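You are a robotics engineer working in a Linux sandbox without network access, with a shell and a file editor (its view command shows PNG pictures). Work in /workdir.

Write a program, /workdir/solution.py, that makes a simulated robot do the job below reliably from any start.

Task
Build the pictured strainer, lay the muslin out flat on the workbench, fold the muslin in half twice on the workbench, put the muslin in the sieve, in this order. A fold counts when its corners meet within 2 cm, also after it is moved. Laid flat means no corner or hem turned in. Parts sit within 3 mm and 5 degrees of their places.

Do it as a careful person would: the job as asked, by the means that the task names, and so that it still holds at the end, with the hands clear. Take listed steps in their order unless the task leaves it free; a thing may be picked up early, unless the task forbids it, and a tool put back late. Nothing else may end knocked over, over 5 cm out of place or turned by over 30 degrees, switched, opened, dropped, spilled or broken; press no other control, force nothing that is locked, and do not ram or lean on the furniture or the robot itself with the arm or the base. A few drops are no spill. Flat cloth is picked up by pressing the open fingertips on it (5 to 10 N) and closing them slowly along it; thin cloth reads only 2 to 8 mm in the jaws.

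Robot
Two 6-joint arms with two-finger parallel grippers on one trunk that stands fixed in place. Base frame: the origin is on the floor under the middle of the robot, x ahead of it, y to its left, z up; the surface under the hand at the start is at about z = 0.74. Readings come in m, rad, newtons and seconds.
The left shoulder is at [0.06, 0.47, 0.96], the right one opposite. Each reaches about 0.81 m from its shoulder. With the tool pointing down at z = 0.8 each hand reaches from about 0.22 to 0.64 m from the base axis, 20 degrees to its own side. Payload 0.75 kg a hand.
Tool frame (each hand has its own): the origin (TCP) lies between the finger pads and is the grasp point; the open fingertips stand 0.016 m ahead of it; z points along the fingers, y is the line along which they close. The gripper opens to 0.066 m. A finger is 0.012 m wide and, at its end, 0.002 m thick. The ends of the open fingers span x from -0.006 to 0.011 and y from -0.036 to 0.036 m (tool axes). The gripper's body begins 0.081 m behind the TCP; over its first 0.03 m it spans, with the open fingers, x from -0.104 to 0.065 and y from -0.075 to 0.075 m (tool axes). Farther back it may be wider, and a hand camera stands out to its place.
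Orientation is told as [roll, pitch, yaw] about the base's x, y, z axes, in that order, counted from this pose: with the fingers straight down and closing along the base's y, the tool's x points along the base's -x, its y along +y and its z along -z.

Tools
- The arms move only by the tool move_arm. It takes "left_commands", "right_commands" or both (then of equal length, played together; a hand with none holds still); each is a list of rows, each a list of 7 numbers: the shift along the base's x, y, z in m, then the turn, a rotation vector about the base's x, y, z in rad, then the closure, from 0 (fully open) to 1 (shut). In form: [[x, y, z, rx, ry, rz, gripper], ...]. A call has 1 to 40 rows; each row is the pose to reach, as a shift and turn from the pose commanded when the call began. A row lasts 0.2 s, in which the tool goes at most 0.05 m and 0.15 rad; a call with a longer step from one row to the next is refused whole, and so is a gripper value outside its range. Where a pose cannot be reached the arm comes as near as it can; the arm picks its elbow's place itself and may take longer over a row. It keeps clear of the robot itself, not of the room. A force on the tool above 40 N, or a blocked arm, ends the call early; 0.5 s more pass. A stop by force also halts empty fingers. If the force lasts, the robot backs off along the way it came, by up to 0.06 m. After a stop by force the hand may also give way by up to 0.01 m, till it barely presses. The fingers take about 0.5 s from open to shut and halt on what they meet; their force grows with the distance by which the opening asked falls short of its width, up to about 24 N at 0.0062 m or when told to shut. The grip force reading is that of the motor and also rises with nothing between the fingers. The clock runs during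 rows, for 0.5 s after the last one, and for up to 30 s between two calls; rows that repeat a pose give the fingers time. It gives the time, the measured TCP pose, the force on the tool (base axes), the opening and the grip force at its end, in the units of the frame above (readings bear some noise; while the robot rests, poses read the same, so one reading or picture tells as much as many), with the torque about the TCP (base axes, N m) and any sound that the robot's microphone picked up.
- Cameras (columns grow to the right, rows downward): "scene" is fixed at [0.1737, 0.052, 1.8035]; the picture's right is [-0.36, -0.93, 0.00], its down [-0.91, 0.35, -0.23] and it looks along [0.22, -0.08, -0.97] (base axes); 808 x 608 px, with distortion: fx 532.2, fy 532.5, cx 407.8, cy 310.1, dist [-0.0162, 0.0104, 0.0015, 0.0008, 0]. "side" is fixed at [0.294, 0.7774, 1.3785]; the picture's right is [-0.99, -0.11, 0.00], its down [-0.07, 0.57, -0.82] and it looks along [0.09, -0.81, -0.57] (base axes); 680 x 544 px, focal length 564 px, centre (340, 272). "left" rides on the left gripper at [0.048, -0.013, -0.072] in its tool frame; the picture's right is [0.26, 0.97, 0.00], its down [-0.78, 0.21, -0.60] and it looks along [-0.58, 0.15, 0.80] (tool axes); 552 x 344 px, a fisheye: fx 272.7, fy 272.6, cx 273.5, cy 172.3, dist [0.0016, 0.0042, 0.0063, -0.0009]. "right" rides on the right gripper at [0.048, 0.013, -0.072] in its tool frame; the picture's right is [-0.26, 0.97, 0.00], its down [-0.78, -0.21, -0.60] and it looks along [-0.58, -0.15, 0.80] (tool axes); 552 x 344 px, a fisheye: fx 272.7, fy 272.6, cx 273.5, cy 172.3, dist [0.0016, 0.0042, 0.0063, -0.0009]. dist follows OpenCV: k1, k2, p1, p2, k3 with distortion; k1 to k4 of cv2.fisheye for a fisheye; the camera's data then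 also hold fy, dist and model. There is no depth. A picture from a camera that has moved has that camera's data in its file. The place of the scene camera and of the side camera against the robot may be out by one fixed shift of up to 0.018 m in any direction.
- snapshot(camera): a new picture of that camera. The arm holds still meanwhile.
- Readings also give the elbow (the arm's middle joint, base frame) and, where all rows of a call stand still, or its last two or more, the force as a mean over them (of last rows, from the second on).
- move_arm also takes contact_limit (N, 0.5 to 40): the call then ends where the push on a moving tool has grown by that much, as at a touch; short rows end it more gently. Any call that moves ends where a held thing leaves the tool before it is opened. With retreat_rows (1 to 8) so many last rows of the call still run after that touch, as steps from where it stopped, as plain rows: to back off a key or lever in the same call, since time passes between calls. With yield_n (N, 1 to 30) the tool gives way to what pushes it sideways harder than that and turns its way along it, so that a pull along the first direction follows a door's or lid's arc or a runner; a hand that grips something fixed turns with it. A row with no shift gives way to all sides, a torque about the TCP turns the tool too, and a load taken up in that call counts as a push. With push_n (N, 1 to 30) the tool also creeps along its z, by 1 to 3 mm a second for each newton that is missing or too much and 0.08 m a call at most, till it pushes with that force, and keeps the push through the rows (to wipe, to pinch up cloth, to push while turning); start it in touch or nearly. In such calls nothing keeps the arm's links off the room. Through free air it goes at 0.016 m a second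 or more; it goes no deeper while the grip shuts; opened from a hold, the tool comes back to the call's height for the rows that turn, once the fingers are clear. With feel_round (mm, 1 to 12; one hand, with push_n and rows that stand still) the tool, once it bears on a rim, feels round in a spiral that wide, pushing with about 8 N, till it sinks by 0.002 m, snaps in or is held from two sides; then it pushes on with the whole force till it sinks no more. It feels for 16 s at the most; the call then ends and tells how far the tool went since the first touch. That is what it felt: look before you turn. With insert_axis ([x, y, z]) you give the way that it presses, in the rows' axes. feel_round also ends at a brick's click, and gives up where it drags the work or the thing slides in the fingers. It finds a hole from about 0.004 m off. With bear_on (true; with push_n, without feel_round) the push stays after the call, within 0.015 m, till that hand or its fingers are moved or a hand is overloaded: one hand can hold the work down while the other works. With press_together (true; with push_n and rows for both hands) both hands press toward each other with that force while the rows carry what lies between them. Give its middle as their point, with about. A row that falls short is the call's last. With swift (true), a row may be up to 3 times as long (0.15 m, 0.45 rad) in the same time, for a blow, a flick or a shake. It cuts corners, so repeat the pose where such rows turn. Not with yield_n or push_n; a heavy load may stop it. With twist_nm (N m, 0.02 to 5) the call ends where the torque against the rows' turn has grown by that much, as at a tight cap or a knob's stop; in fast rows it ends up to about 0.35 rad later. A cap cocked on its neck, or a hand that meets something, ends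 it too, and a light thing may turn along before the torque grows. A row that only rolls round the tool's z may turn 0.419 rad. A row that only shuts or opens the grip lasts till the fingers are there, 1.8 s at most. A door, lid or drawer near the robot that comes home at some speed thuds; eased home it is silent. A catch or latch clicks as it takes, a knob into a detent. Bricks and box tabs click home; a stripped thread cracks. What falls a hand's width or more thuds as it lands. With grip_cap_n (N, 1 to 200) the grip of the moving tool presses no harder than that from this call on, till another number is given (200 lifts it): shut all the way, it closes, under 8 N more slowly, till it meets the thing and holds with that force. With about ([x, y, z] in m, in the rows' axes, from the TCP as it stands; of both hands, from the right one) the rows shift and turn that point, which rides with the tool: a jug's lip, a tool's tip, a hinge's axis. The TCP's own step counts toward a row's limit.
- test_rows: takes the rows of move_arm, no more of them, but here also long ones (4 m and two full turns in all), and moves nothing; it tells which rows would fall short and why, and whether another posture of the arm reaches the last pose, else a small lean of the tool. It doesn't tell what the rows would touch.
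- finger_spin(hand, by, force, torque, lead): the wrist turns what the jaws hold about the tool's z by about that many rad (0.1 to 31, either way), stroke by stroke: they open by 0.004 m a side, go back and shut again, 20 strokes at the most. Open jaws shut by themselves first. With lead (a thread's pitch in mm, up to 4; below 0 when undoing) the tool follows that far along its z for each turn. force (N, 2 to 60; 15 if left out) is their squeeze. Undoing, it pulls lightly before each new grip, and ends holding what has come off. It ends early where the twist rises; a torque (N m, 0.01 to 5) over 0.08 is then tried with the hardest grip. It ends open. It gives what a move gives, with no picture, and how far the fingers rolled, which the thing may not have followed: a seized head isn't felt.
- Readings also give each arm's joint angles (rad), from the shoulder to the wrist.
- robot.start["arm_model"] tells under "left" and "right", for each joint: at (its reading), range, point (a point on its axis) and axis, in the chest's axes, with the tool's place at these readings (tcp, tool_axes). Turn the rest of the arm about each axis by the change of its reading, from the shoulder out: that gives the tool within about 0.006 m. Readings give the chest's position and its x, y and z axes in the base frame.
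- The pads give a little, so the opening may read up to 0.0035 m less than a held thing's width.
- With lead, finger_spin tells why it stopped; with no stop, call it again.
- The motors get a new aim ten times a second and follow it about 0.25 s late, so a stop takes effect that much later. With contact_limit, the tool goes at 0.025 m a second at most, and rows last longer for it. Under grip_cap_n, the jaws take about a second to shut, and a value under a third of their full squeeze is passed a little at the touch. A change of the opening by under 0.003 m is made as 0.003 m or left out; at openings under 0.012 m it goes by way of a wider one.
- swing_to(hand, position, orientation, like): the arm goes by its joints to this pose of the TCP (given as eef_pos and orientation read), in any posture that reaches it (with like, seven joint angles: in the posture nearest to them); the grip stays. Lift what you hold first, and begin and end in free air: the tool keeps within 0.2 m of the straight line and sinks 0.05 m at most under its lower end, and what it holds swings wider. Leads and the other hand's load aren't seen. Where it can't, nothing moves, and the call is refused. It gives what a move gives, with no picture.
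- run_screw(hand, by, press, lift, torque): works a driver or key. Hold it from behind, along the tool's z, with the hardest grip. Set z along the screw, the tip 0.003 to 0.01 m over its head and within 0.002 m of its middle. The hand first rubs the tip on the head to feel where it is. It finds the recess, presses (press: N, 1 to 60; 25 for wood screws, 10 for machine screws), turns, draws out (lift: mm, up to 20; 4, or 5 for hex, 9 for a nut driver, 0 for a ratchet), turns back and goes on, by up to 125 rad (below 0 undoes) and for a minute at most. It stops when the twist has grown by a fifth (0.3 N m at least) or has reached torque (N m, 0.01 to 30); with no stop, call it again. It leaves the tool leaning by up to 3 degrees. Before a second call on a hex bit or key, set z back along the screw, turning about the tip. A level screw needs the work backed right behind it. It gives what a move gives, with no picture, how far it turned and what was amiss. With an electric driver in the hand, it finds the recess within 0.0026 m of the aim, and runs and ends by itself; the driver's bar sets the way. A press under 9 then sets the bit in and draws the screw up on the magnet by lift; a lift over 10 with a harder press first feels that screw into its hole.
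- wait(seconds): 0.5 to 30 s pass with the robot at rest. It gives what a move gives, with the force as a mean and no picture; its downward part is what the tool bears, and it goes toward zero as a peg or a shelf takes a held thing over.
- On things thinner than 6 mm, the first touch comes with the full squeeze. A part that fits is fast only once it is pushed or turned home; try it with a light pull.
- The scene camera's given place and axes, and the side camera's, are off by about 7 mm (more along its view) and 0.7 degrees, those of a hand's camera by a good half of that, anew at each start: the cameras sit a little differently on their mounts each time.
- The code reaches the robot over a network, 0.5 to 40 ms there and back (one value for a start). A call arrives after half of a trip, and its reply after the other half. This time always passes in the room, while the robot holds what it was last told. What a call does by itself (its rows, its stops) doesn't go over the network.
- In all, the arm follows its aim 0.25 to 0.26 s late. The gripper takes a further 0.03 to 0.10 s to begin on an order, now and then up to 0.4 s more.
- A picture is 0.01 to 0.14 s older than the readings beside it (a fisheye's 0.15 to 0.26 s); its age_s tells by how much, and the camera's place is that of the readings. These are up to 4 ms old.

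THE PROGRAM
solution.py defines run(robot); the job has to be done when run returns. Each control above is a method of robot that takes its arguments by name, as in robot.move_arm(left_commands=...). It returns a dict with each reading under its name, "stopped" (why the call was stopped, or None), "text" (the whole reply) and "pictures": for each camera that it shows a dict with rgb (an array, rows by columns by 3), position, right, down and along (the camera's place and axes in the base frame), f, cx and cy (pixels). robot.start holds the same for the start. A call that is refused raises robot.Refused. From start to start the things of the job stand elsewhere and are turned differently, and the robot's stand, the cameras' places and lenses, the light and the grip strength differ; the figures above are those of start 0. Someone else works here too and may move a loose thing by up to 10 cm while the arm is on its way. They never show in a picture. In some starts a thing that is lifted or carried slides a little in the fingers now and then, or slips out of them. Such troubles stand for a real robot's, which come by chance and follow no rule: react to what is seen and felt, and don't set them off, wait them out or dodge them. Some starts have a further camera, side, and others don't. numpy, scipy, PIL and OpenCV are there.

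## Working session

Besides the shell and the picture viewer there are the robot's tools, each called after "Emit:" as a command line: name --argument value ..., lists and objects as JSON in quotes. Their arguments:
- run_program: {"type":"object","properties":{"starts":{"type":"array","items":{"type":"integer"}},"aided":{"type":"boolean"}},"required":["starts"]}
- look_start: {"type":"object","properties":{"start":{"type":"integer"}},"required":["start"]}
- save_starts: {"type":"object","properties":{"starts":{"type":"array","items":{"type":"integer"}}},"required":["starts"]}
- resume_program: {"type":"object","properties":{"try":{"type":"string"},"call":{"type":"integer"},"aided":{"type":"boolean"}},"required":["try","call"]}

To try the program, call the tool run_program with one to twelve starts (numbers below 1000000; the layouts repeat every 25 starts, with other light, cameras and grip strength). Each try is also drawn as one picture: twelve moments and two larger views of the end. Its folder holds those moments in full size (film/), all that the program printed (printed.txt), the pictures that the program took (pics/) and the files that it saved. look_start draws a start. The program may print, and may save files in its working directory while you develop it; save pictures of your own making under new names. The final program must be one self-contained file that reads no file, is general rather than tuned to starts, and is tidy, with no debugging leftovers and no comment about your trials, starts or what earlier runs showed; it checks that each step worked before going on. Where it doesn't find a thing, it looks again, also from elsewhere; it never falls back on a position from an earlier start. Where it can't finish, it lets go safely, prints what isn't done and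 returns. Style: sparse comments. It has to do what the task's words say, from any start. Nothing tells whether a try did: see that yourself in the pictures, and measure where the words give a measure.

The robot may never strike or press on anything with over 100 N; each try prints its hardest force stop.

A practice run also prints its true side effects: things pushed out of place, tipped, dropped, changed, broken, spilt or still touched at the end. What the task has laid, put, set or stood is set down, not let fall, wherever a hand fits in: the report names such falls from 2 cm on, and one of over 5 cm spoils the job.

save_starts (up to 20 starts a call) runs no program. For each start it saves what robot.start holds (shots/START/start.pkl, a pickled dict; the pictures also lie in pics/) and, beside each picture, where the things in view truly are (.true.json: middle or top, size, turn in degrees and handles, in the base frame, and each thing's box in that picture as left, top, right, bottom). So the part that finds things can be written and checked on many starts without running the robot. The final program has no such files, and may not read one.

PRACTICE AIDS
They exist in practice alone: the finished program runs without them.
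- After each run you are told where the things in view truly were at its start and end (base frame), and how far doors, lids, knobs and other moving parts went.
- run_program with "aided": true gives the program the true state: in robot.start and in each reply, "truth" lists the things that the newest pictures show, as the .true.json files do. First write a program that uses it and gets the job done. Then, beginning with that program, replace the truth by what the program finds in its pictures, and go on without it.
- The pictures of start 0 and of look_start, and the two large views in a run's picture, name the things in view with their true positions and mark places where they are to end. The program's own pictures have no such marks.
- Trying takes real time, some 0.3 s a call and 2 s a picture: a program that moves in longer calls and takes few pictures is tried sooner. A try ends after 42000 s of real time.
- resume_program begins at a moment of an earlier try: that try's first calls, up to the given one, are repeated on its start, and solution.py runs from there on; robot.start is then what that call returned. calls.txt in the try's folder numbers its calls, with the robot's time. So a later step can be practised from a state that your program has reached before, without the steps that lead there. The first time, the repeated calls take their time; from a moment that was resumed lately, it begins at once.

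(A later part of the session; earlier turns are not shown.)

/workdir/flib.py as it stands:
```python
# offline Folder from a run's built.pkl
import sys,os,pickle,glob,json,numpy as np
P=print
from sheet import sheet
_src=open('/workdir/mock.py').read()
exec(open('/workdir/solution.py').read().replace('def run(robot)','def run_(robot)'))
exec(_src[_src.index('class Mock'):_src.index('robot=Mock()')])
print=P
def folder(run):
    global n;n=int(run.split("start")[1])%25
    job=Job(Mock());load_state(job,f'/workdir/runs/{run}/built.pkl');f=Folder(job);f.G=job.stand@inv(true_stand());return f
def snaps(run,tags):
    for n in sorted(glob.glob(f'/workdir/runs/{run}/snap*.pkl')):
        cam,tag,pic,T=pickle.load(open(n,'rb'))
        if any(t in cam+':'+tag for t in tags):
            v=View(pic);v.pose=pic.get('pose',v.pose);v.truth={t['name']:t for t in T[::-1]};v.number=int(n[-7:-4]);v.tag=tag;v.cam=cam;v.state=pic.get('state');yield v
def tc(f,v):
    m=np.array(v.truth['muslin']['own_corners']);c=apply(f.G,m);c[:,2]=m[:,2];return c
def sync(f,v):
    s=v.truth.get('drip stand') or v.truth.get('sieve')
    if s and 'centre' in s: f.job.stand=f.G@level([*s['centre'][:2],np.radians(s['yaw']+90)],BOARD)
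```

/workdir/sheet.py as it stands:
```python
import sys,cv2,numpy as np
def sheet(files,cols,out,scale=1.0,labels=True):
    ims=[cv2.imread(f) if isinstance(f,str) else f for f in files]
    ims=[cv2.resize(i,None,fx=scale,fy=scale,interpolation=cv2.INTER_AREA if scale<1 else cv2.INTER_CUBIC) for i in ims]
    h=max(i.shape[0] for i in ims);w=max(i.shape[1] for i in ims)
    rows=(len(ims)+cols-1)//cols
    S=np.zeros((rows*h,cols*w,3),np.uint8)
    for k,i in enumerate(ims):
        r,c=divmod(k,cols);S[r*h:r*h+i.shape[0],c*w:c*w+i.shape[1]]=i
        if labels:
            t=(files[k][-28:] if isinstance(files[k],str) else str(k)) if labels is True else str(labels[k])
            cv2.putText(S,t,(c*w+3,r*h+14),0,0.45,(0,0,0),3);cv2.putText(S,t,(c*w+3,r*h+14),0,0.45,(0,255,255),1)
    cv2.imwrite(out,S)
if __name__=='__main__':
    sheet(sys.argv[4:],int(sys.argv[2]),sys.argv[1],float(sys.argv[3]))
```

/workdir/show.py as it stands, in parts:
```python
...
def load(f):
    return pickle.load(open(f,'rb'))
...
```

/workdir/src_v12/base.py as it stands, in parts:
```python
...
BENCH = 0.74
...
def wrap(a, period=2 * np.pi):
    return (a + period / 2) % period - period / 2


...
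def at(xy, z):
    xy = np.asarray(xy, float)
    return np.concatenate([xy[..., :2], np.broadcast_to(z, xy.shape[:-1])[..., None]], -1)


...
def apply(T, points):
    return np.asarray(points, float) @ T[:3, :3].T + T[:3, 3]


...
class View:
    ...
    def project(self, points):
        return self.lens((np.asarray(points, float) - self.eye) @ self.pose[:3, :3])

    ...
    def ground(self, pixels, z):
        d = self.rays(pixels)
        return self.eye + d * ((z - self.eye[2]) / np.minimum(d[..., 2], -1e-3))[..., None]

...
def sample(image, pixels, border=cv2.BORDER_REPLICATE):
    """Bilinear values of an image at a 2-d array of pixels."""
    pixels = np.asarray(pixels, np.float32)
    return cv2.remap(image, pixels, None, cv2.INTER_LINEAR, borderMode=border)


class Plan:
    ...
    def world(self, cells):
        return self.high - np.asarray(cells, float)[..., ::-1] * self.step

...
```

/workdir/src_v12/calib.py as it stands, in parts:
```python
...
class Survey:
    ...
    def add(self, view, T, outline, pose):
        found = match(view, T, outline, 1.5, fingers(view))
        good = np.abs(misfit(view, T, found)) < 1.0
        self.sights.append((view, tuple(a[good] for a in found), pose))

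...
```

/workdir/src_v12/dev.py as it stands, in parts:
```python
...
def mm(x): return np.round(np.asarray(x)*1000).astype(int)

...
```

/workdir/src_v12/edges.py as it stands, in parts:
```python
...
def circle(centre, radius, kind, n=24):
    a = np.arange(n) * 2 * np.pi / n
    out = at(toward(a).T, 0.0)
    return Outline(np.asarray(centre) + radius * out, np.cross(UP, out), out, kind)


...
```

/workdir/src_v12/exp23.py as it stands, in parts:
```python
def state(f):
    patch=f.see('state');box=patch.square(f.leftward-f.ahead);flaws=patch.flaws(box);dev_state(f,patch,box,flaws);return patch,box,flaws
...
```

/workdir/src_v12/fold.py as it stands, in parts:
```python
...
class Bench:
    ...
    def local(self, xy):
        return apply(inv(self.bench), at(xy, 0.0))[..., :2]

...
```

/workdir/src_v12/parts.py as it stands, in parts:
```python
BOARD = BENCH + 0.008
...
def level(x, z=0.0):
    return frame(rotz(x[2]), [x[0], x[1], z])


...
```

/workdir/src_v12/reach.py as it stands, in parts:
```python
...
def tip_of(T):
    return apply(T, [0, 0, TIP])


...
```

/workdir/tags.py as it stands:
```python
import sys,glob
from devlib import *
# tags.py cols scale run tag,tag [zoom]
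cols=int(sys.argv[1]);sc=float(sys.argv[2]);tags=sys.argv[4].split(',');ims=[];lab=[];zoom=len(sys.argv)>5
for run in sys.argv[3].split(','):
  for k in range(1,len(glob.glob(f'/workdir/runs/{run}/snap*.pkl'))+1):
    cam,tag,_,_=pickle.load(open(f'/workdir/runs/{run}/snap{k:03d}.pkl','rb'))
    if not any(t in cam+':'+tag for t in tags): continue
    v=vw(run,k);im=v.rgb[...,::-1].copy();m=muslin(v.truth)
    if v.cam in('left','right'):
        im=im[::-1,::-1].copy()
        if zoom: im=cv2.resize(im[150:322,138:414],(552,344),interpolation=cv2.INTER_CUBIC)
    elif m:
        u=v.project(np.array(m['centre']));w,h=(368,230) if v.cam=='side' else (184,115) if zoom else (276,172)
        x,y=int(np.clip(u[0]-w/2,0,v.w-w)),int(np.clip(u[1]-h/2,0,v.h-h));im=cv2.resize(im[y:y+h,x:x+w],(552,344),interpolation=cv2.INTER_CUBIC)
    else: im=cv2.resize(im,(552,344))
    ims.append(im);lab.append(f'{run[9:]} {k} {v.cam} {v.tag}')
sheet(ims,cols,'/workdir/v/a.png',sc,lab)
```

```bash
cd /workdir; for s in 25 28 30 31 35 38 43 46; do echo "== $s"; grep -E "  low|stance|brink|scooped" runs/066_start$s/log.txt | tr -s ' ' | head -11; done
```

```text
== 25
 stance 0.006 [0.3 0.59 0.24] [18 17 13] [-0.44 0.49 -1.31] 93
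 brink [-1 -3] # 128
 low [-18 13 -17] tips [-13 -12 -19] [-20 -9 3] [-29 -13 9] [-27 -13 13]
 low [-20 -13 -15] tips [-13 -12 -19] [-20 -9 3] [-29 -13 9] [-27 -13 13]
 low [-12 -19 5] tips [ -5 -18 -1] [-19 -14 18] [-25 -17 24] [-24 -17 24]
 scooped 2.7 [-8 3 3] [ 9 4 -15] [ 19 2 -16] [ 16 -2 -16] # 132
== 28
 stance 0.006 [0.6 0.87 0. ] [ 7 26 23] [ 1.05 0.28 -2.81] 1
 brink [-7 18] # 142
 low [ -5 11 -25] tips [-14 -28 -18] [ 3 -30 -3] [-12 -7 -9] [ -6 -47 10]
 low [ -6 -25 -23] tips [-16 -28 -16] [ 2 -30 -3] [-13 -18 -8] [ -6 -47 11]
 low [ -1 -32 6] tips [-18 -33 17] [ 3 -32 12] [ -8 -24 20] [ -4 -48 17]
 scooped 2.5 [ 13 1 -16] [-2 -4 -4] [ 0 -3 -33] [14 -9 2] # 146
== 30
 stance 0.006 [0.5 0.66 0.16] [13 21 16] [-2.25 0.1 0.53] 52
 brink [-2 -1] # 114
 low [-13 12 -22] tips [-12 -26 -12] [-24 -26 -5] [-29 -17 -4] [-27 -20 -2]
 low [-14 -15 -22] tips [-12 -26 -12] [-24 -26 -5] [-29 -17 -4] [-27 -20 -2]
 low [ -6 -19 -3] tips [-12 -26 -12] [-24 -26 3] [-23 -18 8] [-25 -23 20]
 scooped 2.6 [ 5 0 12] [20 2 -5] [ 19 -3 -17] [ 21 -7 -18] # 118
== 31
 stance 0.006 [0.5 0.87 0.08] [10 26 25] [ 0.91 0.26 -2.74] 1
 brink [-4 -3] # 139
 low [ -8 9 -20] tips [-20 -37 -29] [-17 -17 -5] [-25 -16 0] [-32 -15 -1]
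 low [ -4 -28 -15] tips [-20 -37 -29] [-17 -17 -5] [-25 -16 0] [-32 -15 -1]
 low [ -3 -31 8] tips [-33 -34 -6] [-15 -20 16] [-21 -20 23] [-29 -20 26]
 scooped 2.7 [30 19 -7] [ 8 5 -21] [ 16 2 -25] [ 21 -1 -30] # 143
== 35
 stance 0.006 [0.4 0.59 0.24] [16 17 13] [-0.58 0.3 -1.2 ] 86
 brink [-3 -3] # 126
 low [-16 12 -16] tips [-19 -10 -5] [-10 -22 -2] [-29 -11 6] [-22 -12 14]
 low [-15 -13 -16] tips [-19 -10 -5] [-10 -22 -2] [-29 -11 6] [-22 -12 14]
 low [-12 -8 -13] tips [-19 -6 -6] [-12 -18 -2] [-29 -7 7] [-23 -8 14]
 scooped 2.9 [ 9 3 -12] [ 5 1 -3] [ 19 0 -24] [ 15 -3 -24] # 130
== 38
 stance 0.006 [0.2 0.66 0.08] [19 21 17] [-0.51 0.14 -1.11] 40
 brink [-2 0] # 122
 low [-19 14 -21] tips [-13 -26 -20] [-27 -24 -9] [-30 -18 -14] [-24 -14 11]
 low [-19 -16 -21] tips [-13 -26 -20] [-27 -24 -9] [-30 -18 -14] [-24 -14 11]
 low [-16 -16 -8] tips [-14 -26 -19] [-28 -23 -6] [-31 -20 -10] [-24 -14 11]
 scooped 10.9 [ 1 12 11] [15 6 3] [18 7 -5] [ 10 -5 -23] # 126
 brink [-2 2] # 131
 low [-19 15 -22] tips [-13 -27 -12] [-22 -25 -2] [-28 -20 -9] [-23 -12 2]
 low [-20 -16 -20] tips [-13 -27 -12] [-22 -25 -2] [-28 -20 -9] [-23 -12 2]
 low [-14 -12 -9] tips [-13 -27 -12] [-22 -25 -2] [-28 -20 -9] [-23 -12 2]
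 scooped 2.5 [-6 16 21] [6 1 5] [11 2 -3] [ 2 -1 -25] # 135
== 43
 stance 0.006 [0.3 0.59 0.24] [18 17 13] [-0.48 0.42 -1.27] 88
 brink [-3 2] # 123
 low [-18 14 -18] tips [-17 -19 -7] [-26 -19 -7] [-23 -11 -1] [-22 -19 12]
 low [-18 -11 -17] tips [-17 -19 -7] [-26 -19 -7] [-23 -11 -1] [-22 -19 12]
 low [-10 -17 4] tips [-15 -20 4] [-25 -20 5] [-19 -12 12] [-20 -21 18]
 scooped 3.9 [6 1 1] [18 0 -2] [ 13 5 -14] [15 -1 -9] # 127
== 46
 stance 0.006 [0.4 0.59 0.24] [16 17 13] [-0.6 0.26 -1.19] 66
 brink [ 1 -6] # 125
 low [-17 15 -20] tips [ -9 -23 2] [-19 -25 -7] [-15 -5 17] [ -3 -23 10]
 low [-16 -11 -19] tips [ -9 -23 2] [-19 -25 -7] [-15 -5 17] [ -3 -23 10]
 low [ -8 -16 0] tips [ -9 -23 2] [-19 -25 -7] [ 0 -10 21] [ -3 -23 10]
 scooped 3.9 [4 5 4] [17 9 5] [ 9 2 -18] [1 2 0] # 129
 brink [ 1 -8] # 136
 low [-18 15 -20] tips [ -9 -17 3] [-20 -17 2] [-9 -2 21] [ -2 -14 10]
 low [-15 -10 -18] tips [ -9 -17 3] [-20 -17 2] [-9 -2 21] [ -2 -14 10]
 low [ -9 -13 -3] tips [ -9 -17 3] [-20 -17 2] [-9 -2 21] [ -2 -14 10]
 scooped 2.4 [ 4 2 -2] [15 2 -5] [ 7 3 -25] [-3 2 -9] # 140
```

```bash
cd /workdir; python3 tags.py 6 0.6 066_start25,066_start30,066_start35,066_start43,066_start31 left:brink,left:low,left:lifted,left:inspect3
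```

```text
(no output)
```

View /workdir/v/a.png

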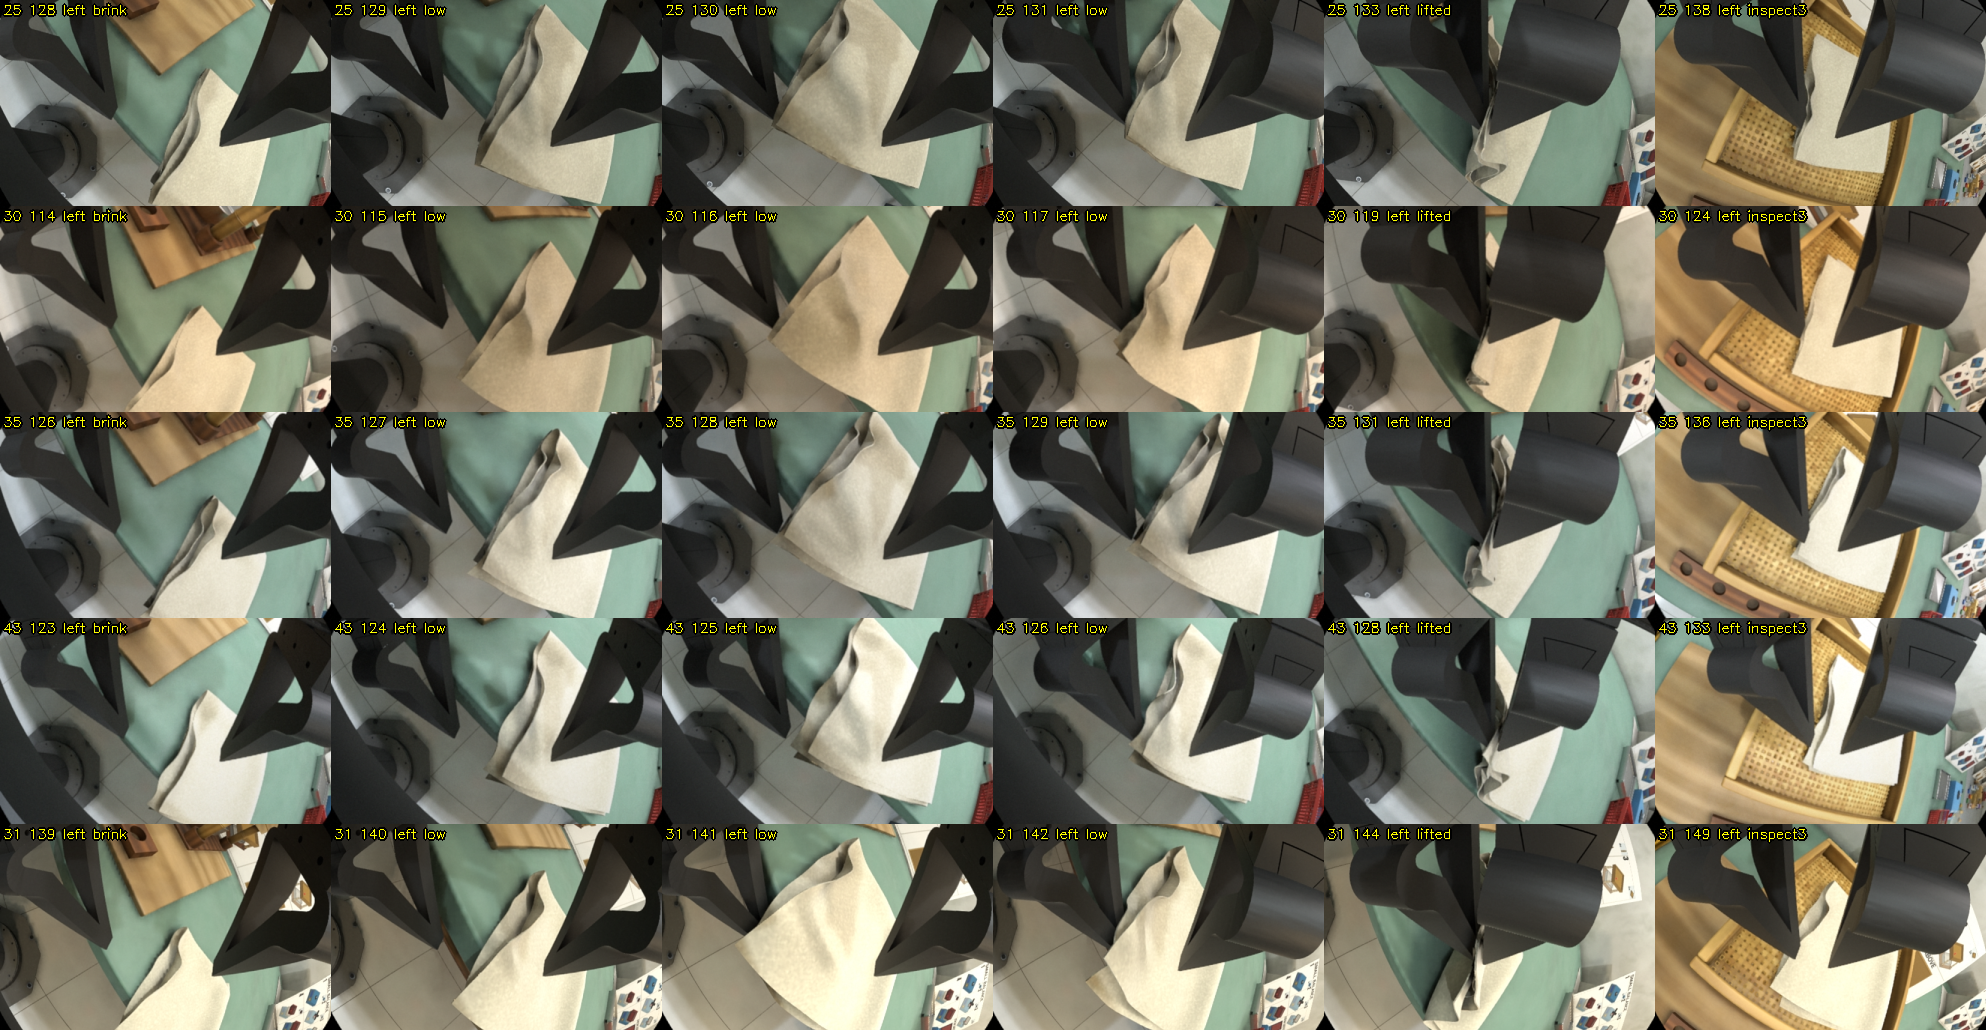

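```bash
cd /workdir; cat st.py; python3 st.py 6 0.62 066_start25:95,104,113,125 066_start28:112,118,127,139 066_start30:85,90,99,111 066_start31:110,115,124,136 066_start35:97,102,111,123 066_start38:93,98,107,119
```

```text
# st.py cols scale RUN:n,n,.. ... : bench-frame plan views of scene snaps with true corners
from flib import *
ims=[];lab=[]
for arg in sys.argv[3:]:
    run,ns=arg.split(':');f=folder(run)
    tags=[t for t in ns.split(',') if not t.isdigit()];nums=[int(t) for t in ns.split(',') if t.isdigit()]
    for v in snaps(run,['scene:']):
        if v.number not in nums and v.tag not in tags: continue
        u,w=np.mgrid[.16:-.28:-.001,-.08:-.56:-.001];im=sample(v.rgb,v.project(at(f.world(np.stack([u,w],-1)),BENCH+.003)))[...,::-1].copy()
        g=im.astype(float);im=np.uint8(np.clip(g+2.0*(g-cv2.GaussianBlur(g,(0,0),6)),0,255)*.9)
        if 'muslin' in v.truth:
            for c in tc(f,v):
                a,b=f.local(c[:2]);cv2.circle(im,(int((-.08-b)*1000),int((.16-a)*1000)),3,(0,0,255),-1)
        ims.append(im);lab.append(f'{run[9:]} {v.number} {v.tag}')
sheet(ims,int(sys.argv[1]),'/workdir/v/a.png',float(sys.argv[2]),lab)
```

View /workdir/v/a.png

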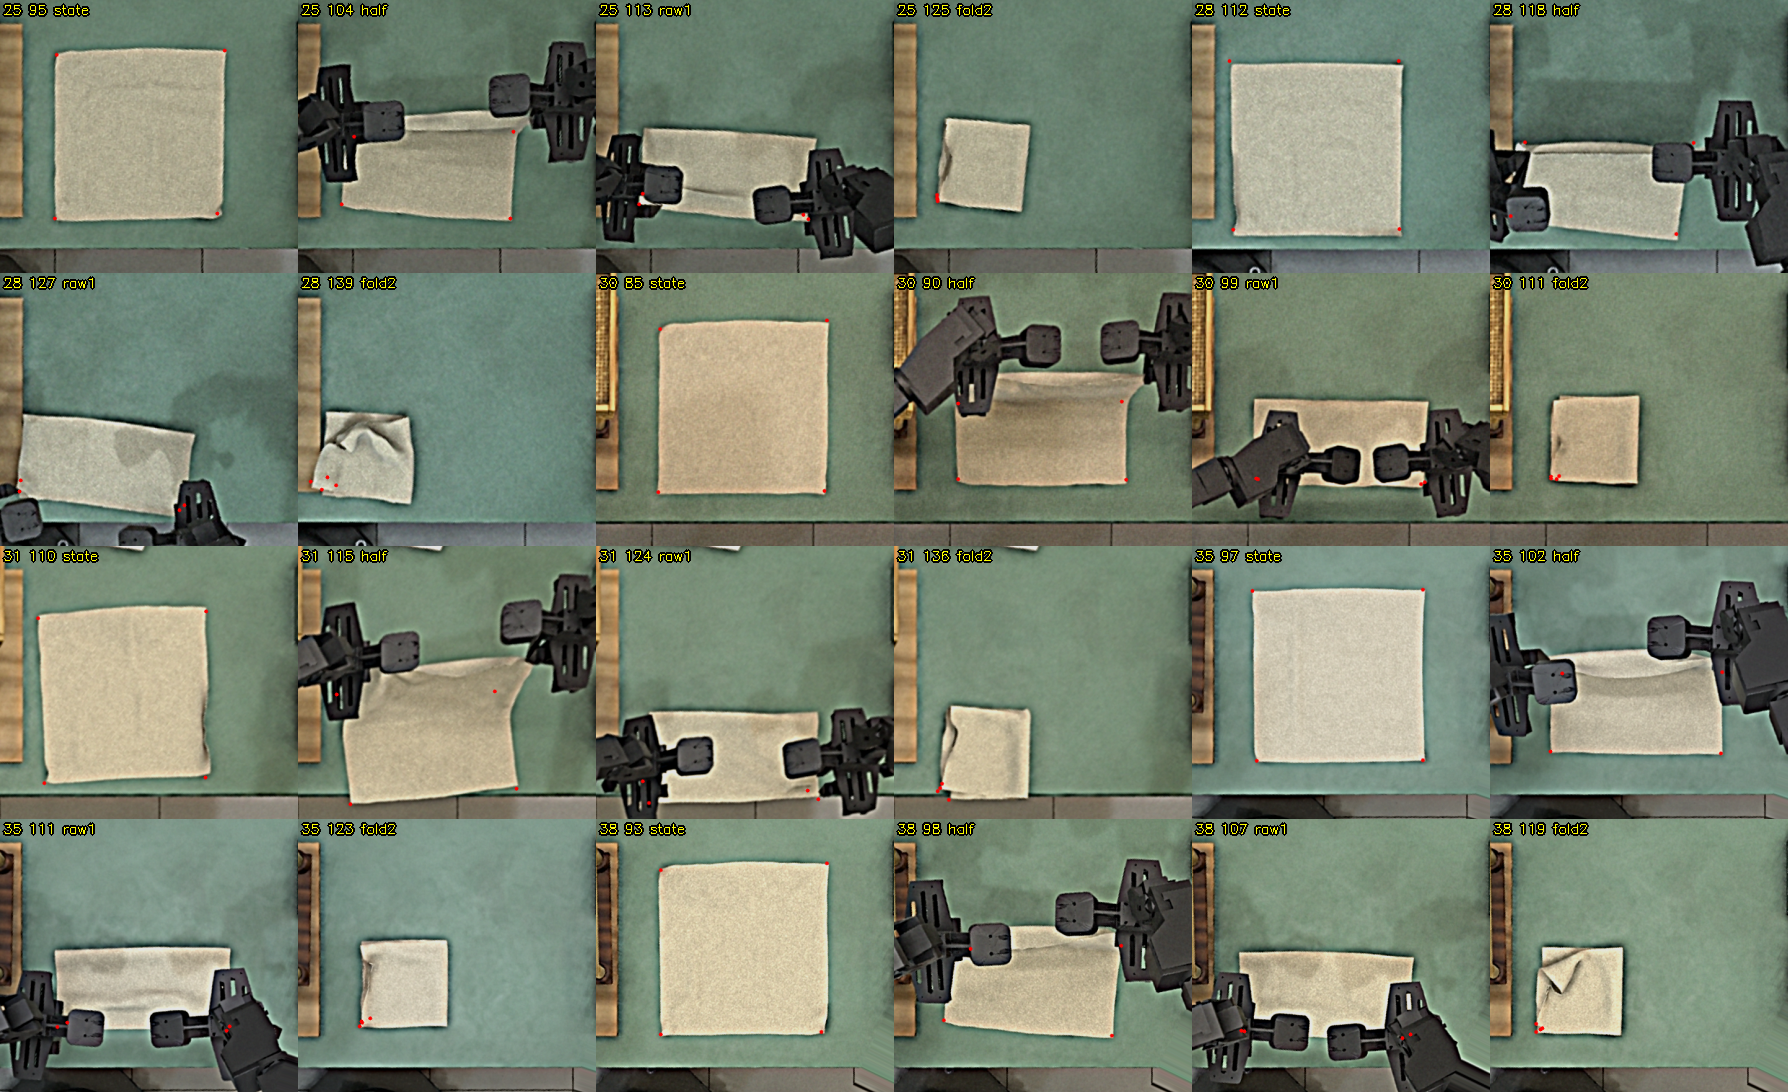

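```bash
cd /workdir; cat > zt.py <<'E'
# zt.py cols scale RUN:n|tag,.. : zoomed bench-frame plan views (any camera) around the cloth's near corners
from flib import *
ims=[];lab=[];C=[(0,0,255),(0,160,0),(255,0,0),(255,0,255)]
W=float(os.environ.get('W',.32));H=float(os.environ.get('H',.17));S=float(os.environ.get('S',.0005))
for arg in sys.argv[3:]:
    run,ns=arg.split(':');f=folder(run);seen=set()
    tags=[t for t in ns.split(',') if not t.isdigit()];nums=[int(t) for t in ns.split(',') if t.isdigit()]
    for v in snaps(run,[':']):
        if v.number not in nums and (v.tag not in tags or v.tag in seen): continue
        seen.add(v.tag);c=f.local(tc(f,v)[:,:2]);u0,w0=c[:,0].min()-.02+H,c[:,1].max()+.02
        u,w=np.mgrid[0:int(H/S),0:int(W/S)]*-S;im=sample(v.rgb,v.project(at(f.world(np.stack([u+u0,w+w0],-1)),BENCH+.003)))[...,::-1].copy()
        g=cv2.GaussianBlur(im.astype(float),(0,0),2);im=np.uint8(np.clip(g+2.5*(g-cv2.GaussianBlur(g,(0,0),14)),0,255)*.9)
        for p,col in zip(tc(f,v),C):
            a,b=f.local(v.ground(v.project(p),BENCH+.003)[:2]);cv2.circle(im,(int((w0-b)/S),int((u0-a)/S)),4,col,-1)
        ims.append(im);lab.append(f'{run} {v.number}')
sheet(ims,int(sys.argv[1]),'/workdir/v/a.png',float(sys.argv[2]),lab)
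E
python3 zt.py 3 1 066_start{25,28,30,35,38,41,43,46}:folded 063_start{25,26,34,37}:folded
```

```text
(no output)
```

View /workdir/v/a.png

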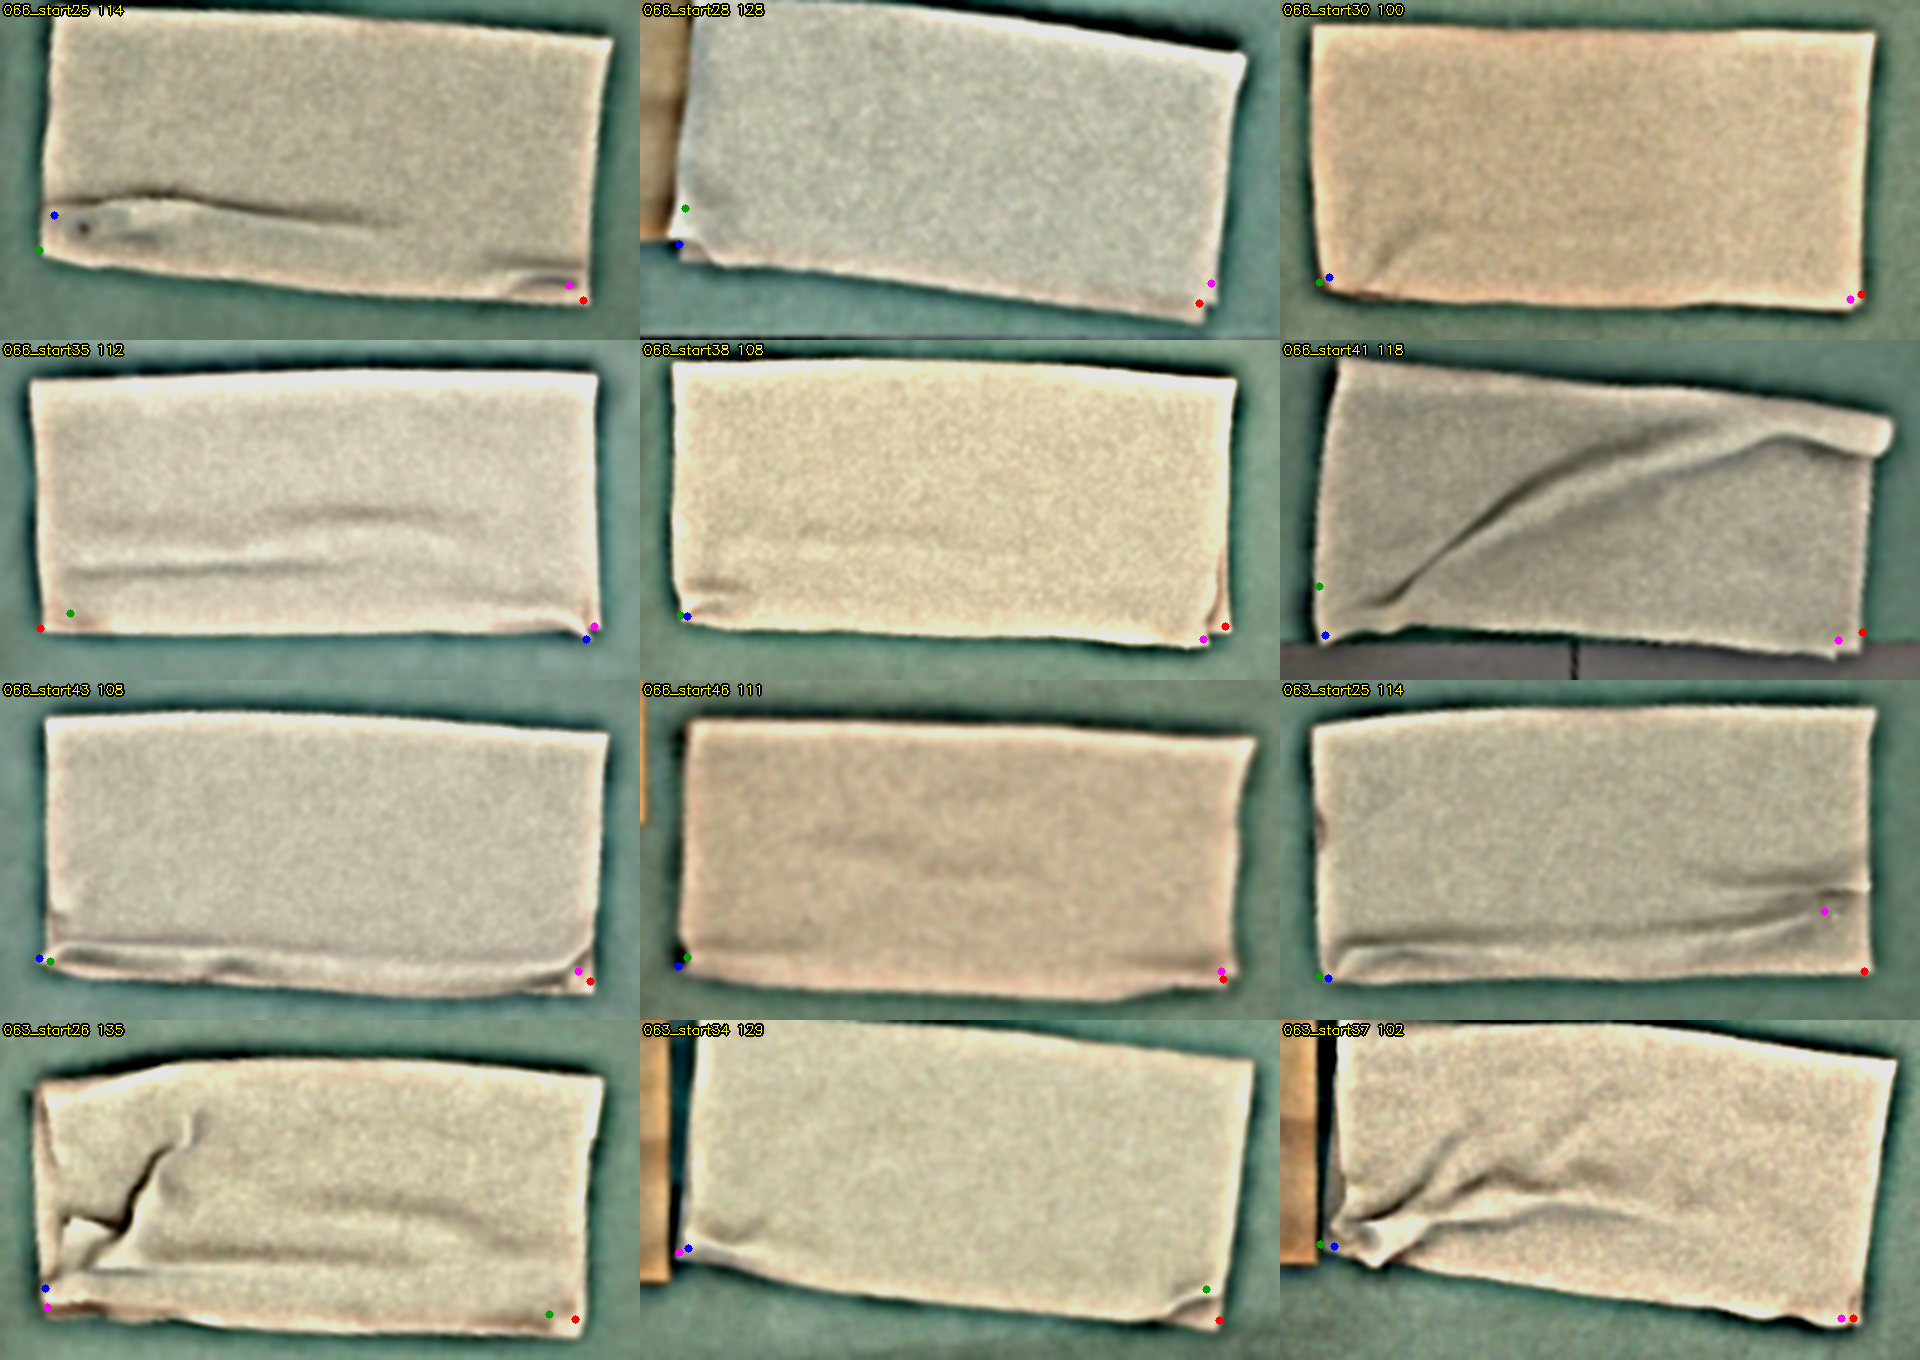

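```bash
cd /workdir; cat > t62.py <<'E'
from flib import *
for s in (25,30,35,38,43,46):
    run=f'066_start{s}';f=folder(run);P(run);q0=None
    for v in list(snaps(run,['left:low','left:lifted','left:brink']))[:5]:
        st=v.state['left'];q0=st['q'] if q0 is None else q0
        P(v.tag,mm(st['width']),mm(st['q']-q0),mm(tip_of(st['pose'])-[0,0,BENCH]))
for n in range(25):
    S={t['name']:t for t in json.load(open(f'/workdir/shots/{n}/pics/000_scene.true.json'))['things']}['drip stand']
    T=level([*S['centre'][:2],wrap(np.radians(S['yaw']),np.pi/2)],BOARD);P(n,mm(apply(T,[-.239,-.17,0])[:2]),round(wrap(S['yaw'],90)),end=' | ')
E
python3 t62.py; grep -h "would meet" runs/066_start3{0,5}/calls.txt | head -3; tail -5 runs/066_start35/calls.txt | cut -c1-300
```

```text
066_start25
brink 66 [0 0 0 0 0 0] [ 246 -117   41]
low 66 [ -41  185 -209   -7    4    9] [ 233 -157    0]
low 66 [ -57  249 -332    8   10   -9] [ 231 -183    3]
low 34 [ -51  207 -286    5    6   -2] [ 234 -177   14]
lifted 3 [  -9  162 -303    6   11   -1] [ 266 -181   50]
066_start30
brink 66 [0 0 0 0 0 0] [266  27  47]
low 66 [ -57  205 -187   31  -13  -30] [257 -16  -3]
low 66 [ -78  249 -268   57   -8  -62] [255 -43  -2]
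low 34 [ -71  213 -233   61   -6  -59] [255 -36   8]
lifted 3 [ -30  167 -254   97   -3  -97] [283 -43  39]
066_start35
brink 66 [0 0 0 0 0 0] [263 -54  44]
low 66 [ -52  192 -210   21   20  -20] [ 249 -100    1]
low 66 [ -66  242 -301   21   10  -19] [ 250 -125    2]
low 34 [ -59  220 -244    1   21    3] [ 246 -109   -4]
lifted 3 [ -19  146 -260   36   30  -38] [ 277 -117   45]
066_start38
brink 66 [0 0 0 0 0 0] [250 -46  49]
low 66 [ -45  196 -181   40   -4  -43] [239 -84  -2]
low 66 [ -56  254 -285   15   -9  -15] [ 242 -113    0]
low 34 [ -50  224 -240   20   -4  -24] [ 241 -101    2]
lifted 11 [  -1  149 -213   14   -6  -20] [271 -97  38]
066_start43
brink 66 [0 0 0 0 0 0] [248 -98  45]
low 66 [ -42  185 -192   -3   12   11] [ 233 -134   -2]
low 66 [ -50  241 -295  -16   19    9] [ 234 -158    0]
low 34 [ -48  193 -245   -1    7    1] [ 236 -152   13]
lifted 4 [  -5  147 -262   -2   12    0] [ 267 -156   48]
066_start46
brink 66 [0 0 0 0 0 0] [251 -47  40]
low 66 [ -41  195 -209  -25   13   22] [242 -93  -3]
low 66 [ -57  246 -303    2    6   -5] [ 244 -119   -1]
low 34 [ -50  206 -263  -19    5   21] [ 245 -112   10]
lifted 2 [  -7  156 -269  -23   12   25] [ 273 -114   42]
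0 [ 242 -142] 1 | 1 [ 290 -164] -5 | 2 [295  71] -3 | 3 [ 311 -160] 0 | 4 [261 -59] 3 | 5 [253   5] -1 | 6 [ 259 -186] 4 | 7 [ 266 -144] 2 | 8 [ 257 -121] -3 | 9 [ 222 -179] -5 | 10 [241 -72] 2 | 11 [261  12] 1 | 12 [ 251 -154] -4 | 13 [252 -59] 6 | 14 [266  25] 0 | 15 [ 274 -187] 3 | 16 [261  30] 2 | 17 [271 -64] 6 | 18 [ 239 -109] 2 | 19 [ 248 -122] 1 | 20 [251  22] -2 | 21 [239 -69] 3 | 22 [ 248 -117] -6 | 23 [280 -47] 7 | 24 [249 -87] -1 | 426 459.4 s move_arm
427 460.1 s swing_to
428 460.1 s snapshot
429 460.1 s snapshot
430 460.2 s snapshot
```

```bash
cd /workdir; python3 tags.py 5 0.7 066_start38,066_start46 left:brink,left:low,left:lifted
```

```text
(no output)
```

View /workdir/v/a.png

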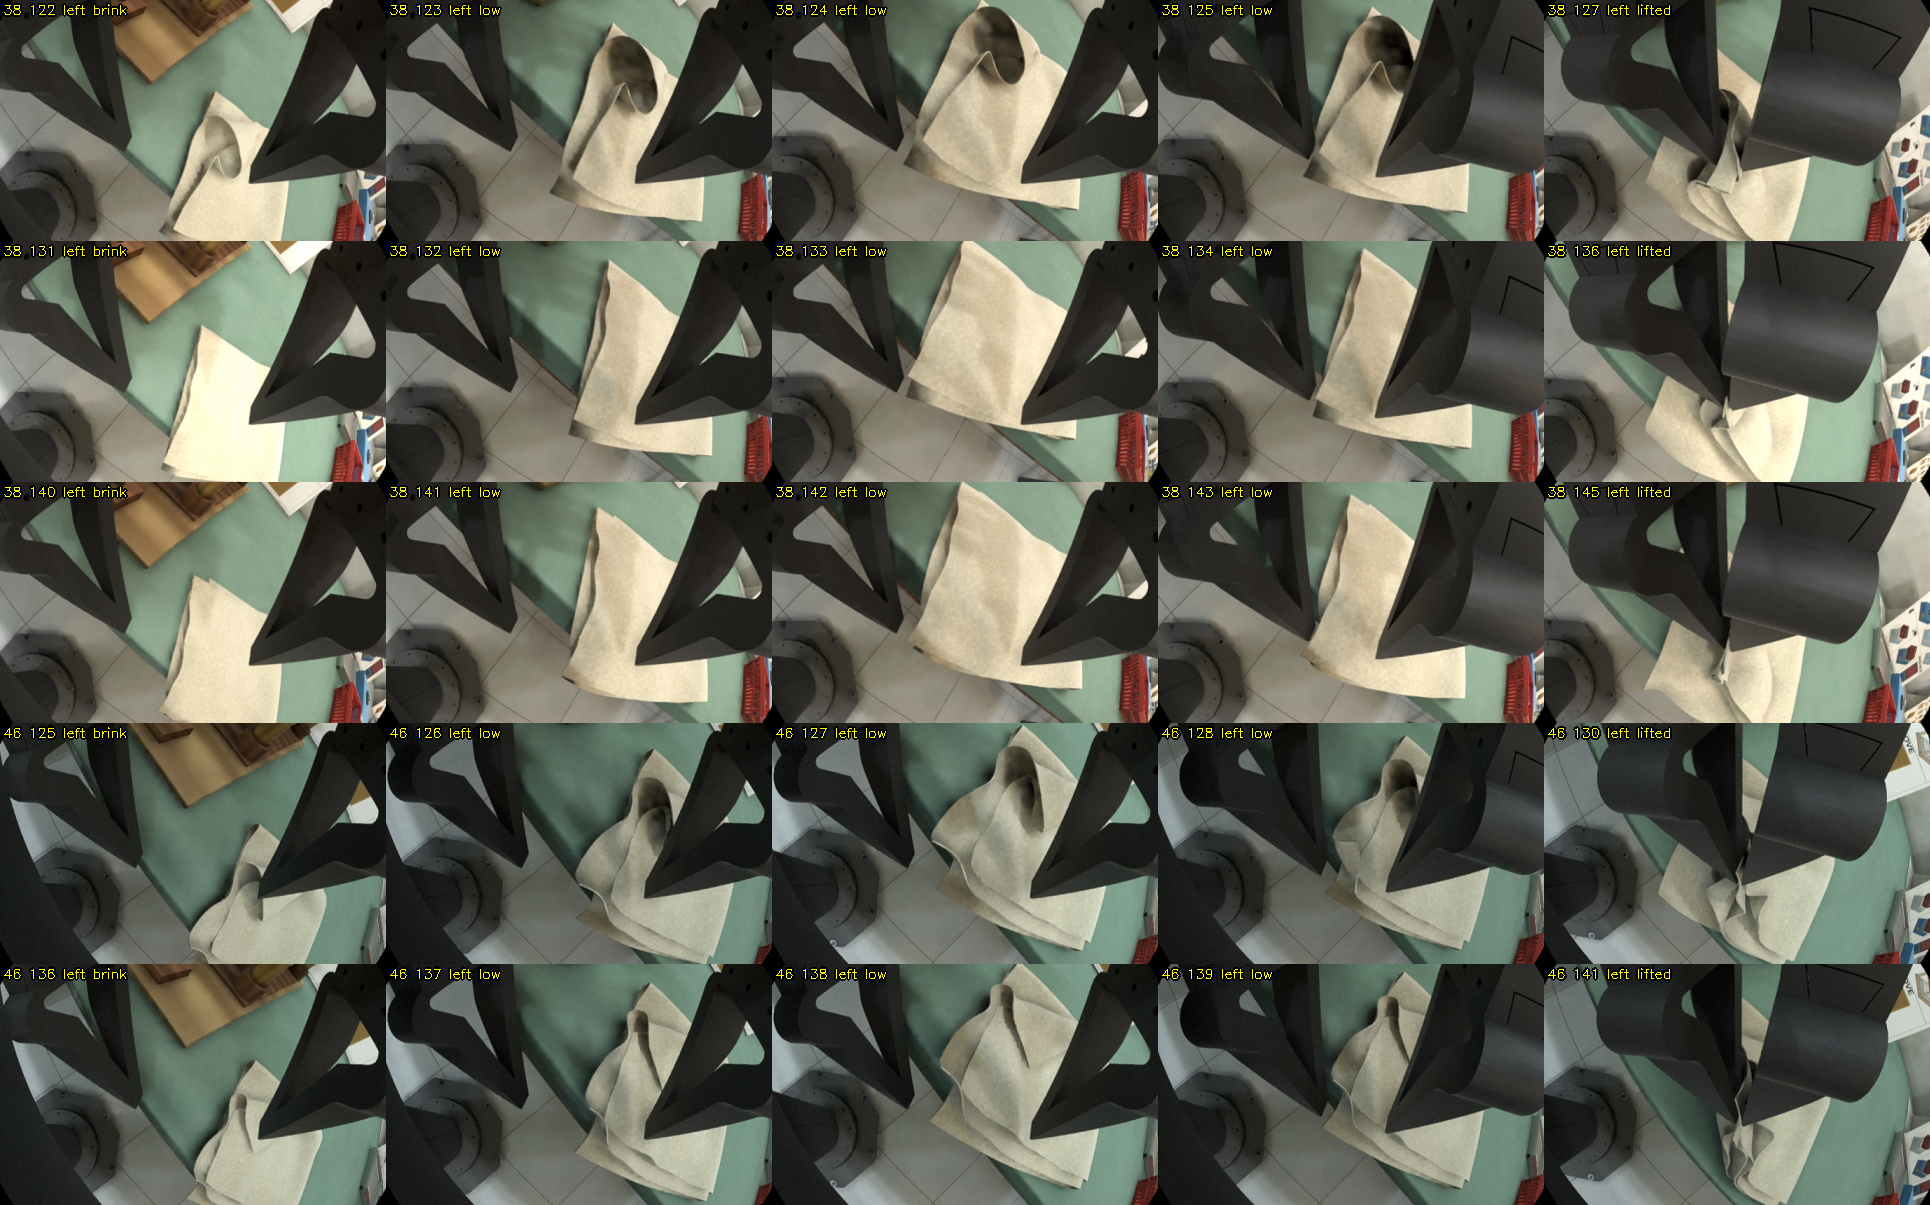

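```bash
cd /workdir; grep -v -E "^strainer|land|held" runs/066_start40/log.txt | tr -s ' ' | tr '\n' ';' | cut -c1-1500; echo; tail -4 runs/066_start40/build.txt | cut -c1-250;  python3 st.py 7 0.56 066_start40:state,moved,hang 066_start34:state,hang
```

```text
built 237;home [-216 -142];state 255 0.23 # 85; spread 1; slide 2 [-175 65] 0 miss [5 3]; pinch H0 l0.0 t34 s18 r2.1 t8 s5 # 91; pinch H1 l0.0 t39 s18 # 93; SLIP;state 290 0.26 # 94; spread -1; slide 2 [-15 13] 0 miss [3 0]; pinch T0 l1.8 t18 s108 r1.8 t15 s-5 # 100; stretch [-1, 0, 0, -1, -1, 0, -1, 0] 351; hang [246 243] f 17 6;state 344 0.47 # 103; spread -1; slide 2 [30 42] 0 miss [3 0]; pinch T0 l0.0 t17 s5 r1.5 t15 s-5 # 109; pinch T1 l3.0 t21 s5 # 111; stretch [7] 218; hang [201 248] f 16 5;state 394 0.74 42/55z36 9/43z5 62/65z7 84/75z9 at [-19 20] # 114; iron; slide 2 [-52 -34] -7 miss [0 0]; slide 4 [57 0] 0 miss [ 3 -2];state 415 0.93 48/17z-18 33/48z-1 3/40z8 12/24z1 at [-43 -26] # 115; wipe; wipe;state 448 0.93 46/22z-10 31/49z0 4/40z7 7/19z1 at [-44 -30] # 116; relay -1 B; slide 5 [148 23] 43 miss [1 1]; moved 0.96 [188 24] 48; slide 6 [-165 50] 48 miss [1 0]; moved 0.9 [-32 10] 3; slide 2 [31 10] 3 miss [2 0]; moved 0.99 [-11 4] -1; slide 2 [10 2] -1 miss [ 1 -1]; moved 0.99 [-3 7] 0; pinch H0 l2.1 t26 s108 r1.8 t18 s-5 # 124; stretch [0, 3, 12] 253; hang [246 269] f 0 8;state 531 0.94 26/96z12 6/121z7 2/104z1 15/73z19 at [-35 2] # 127; iron; slide 2 [-49 -18] -7 miss [0 0]; slide 4 [72 0] 0 miss [1 0];FAIL Failure('time') [('run', 2614), ('flatten', 2195), ('dev_state', 2544)];

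  watch 76 [152, 69, 182, 41, 0, 0, 337, 29] off [-0.2793 -0.9495 33.4145] [ 0.1999  0.0977 -0.3577] ('TRUE', array([  3. ,   0.9, 164. ]), 1, 0.0, [0.885, 0.938])
  watch 79 [155, 43, 137, 37, 0, 0, 291, 28] off [-0.4452 -8.2916  6.8349] [0.6676 0.0239 0.3811] ('TRUE', array([  2.1,   2.9, 137. ]), 1, 0.0, [0.859, 0.912])
  watch 82 [171, 44, 140, 129, 0, 0, 324, 12] off [-1.4015 -5.41    3.8957] [ 0.936  -0.9635  0.59  ] ('TRUE', array([  0.,   1., 135.]), 0, 0.0, [0.859, 0.907])
  end ('TRUE', array([  0.,   1., 135.]), 0, 0.0, [0.859, 0.907]) [(array([-0.5, -0.6, -0.5]), 0), (array([ 0.6,  0.5, -0.5]), 0), (array([-1.6,  0.6, -0.5]), 0), (array([-0.4,  1.6, -0.5]), 0)]
```

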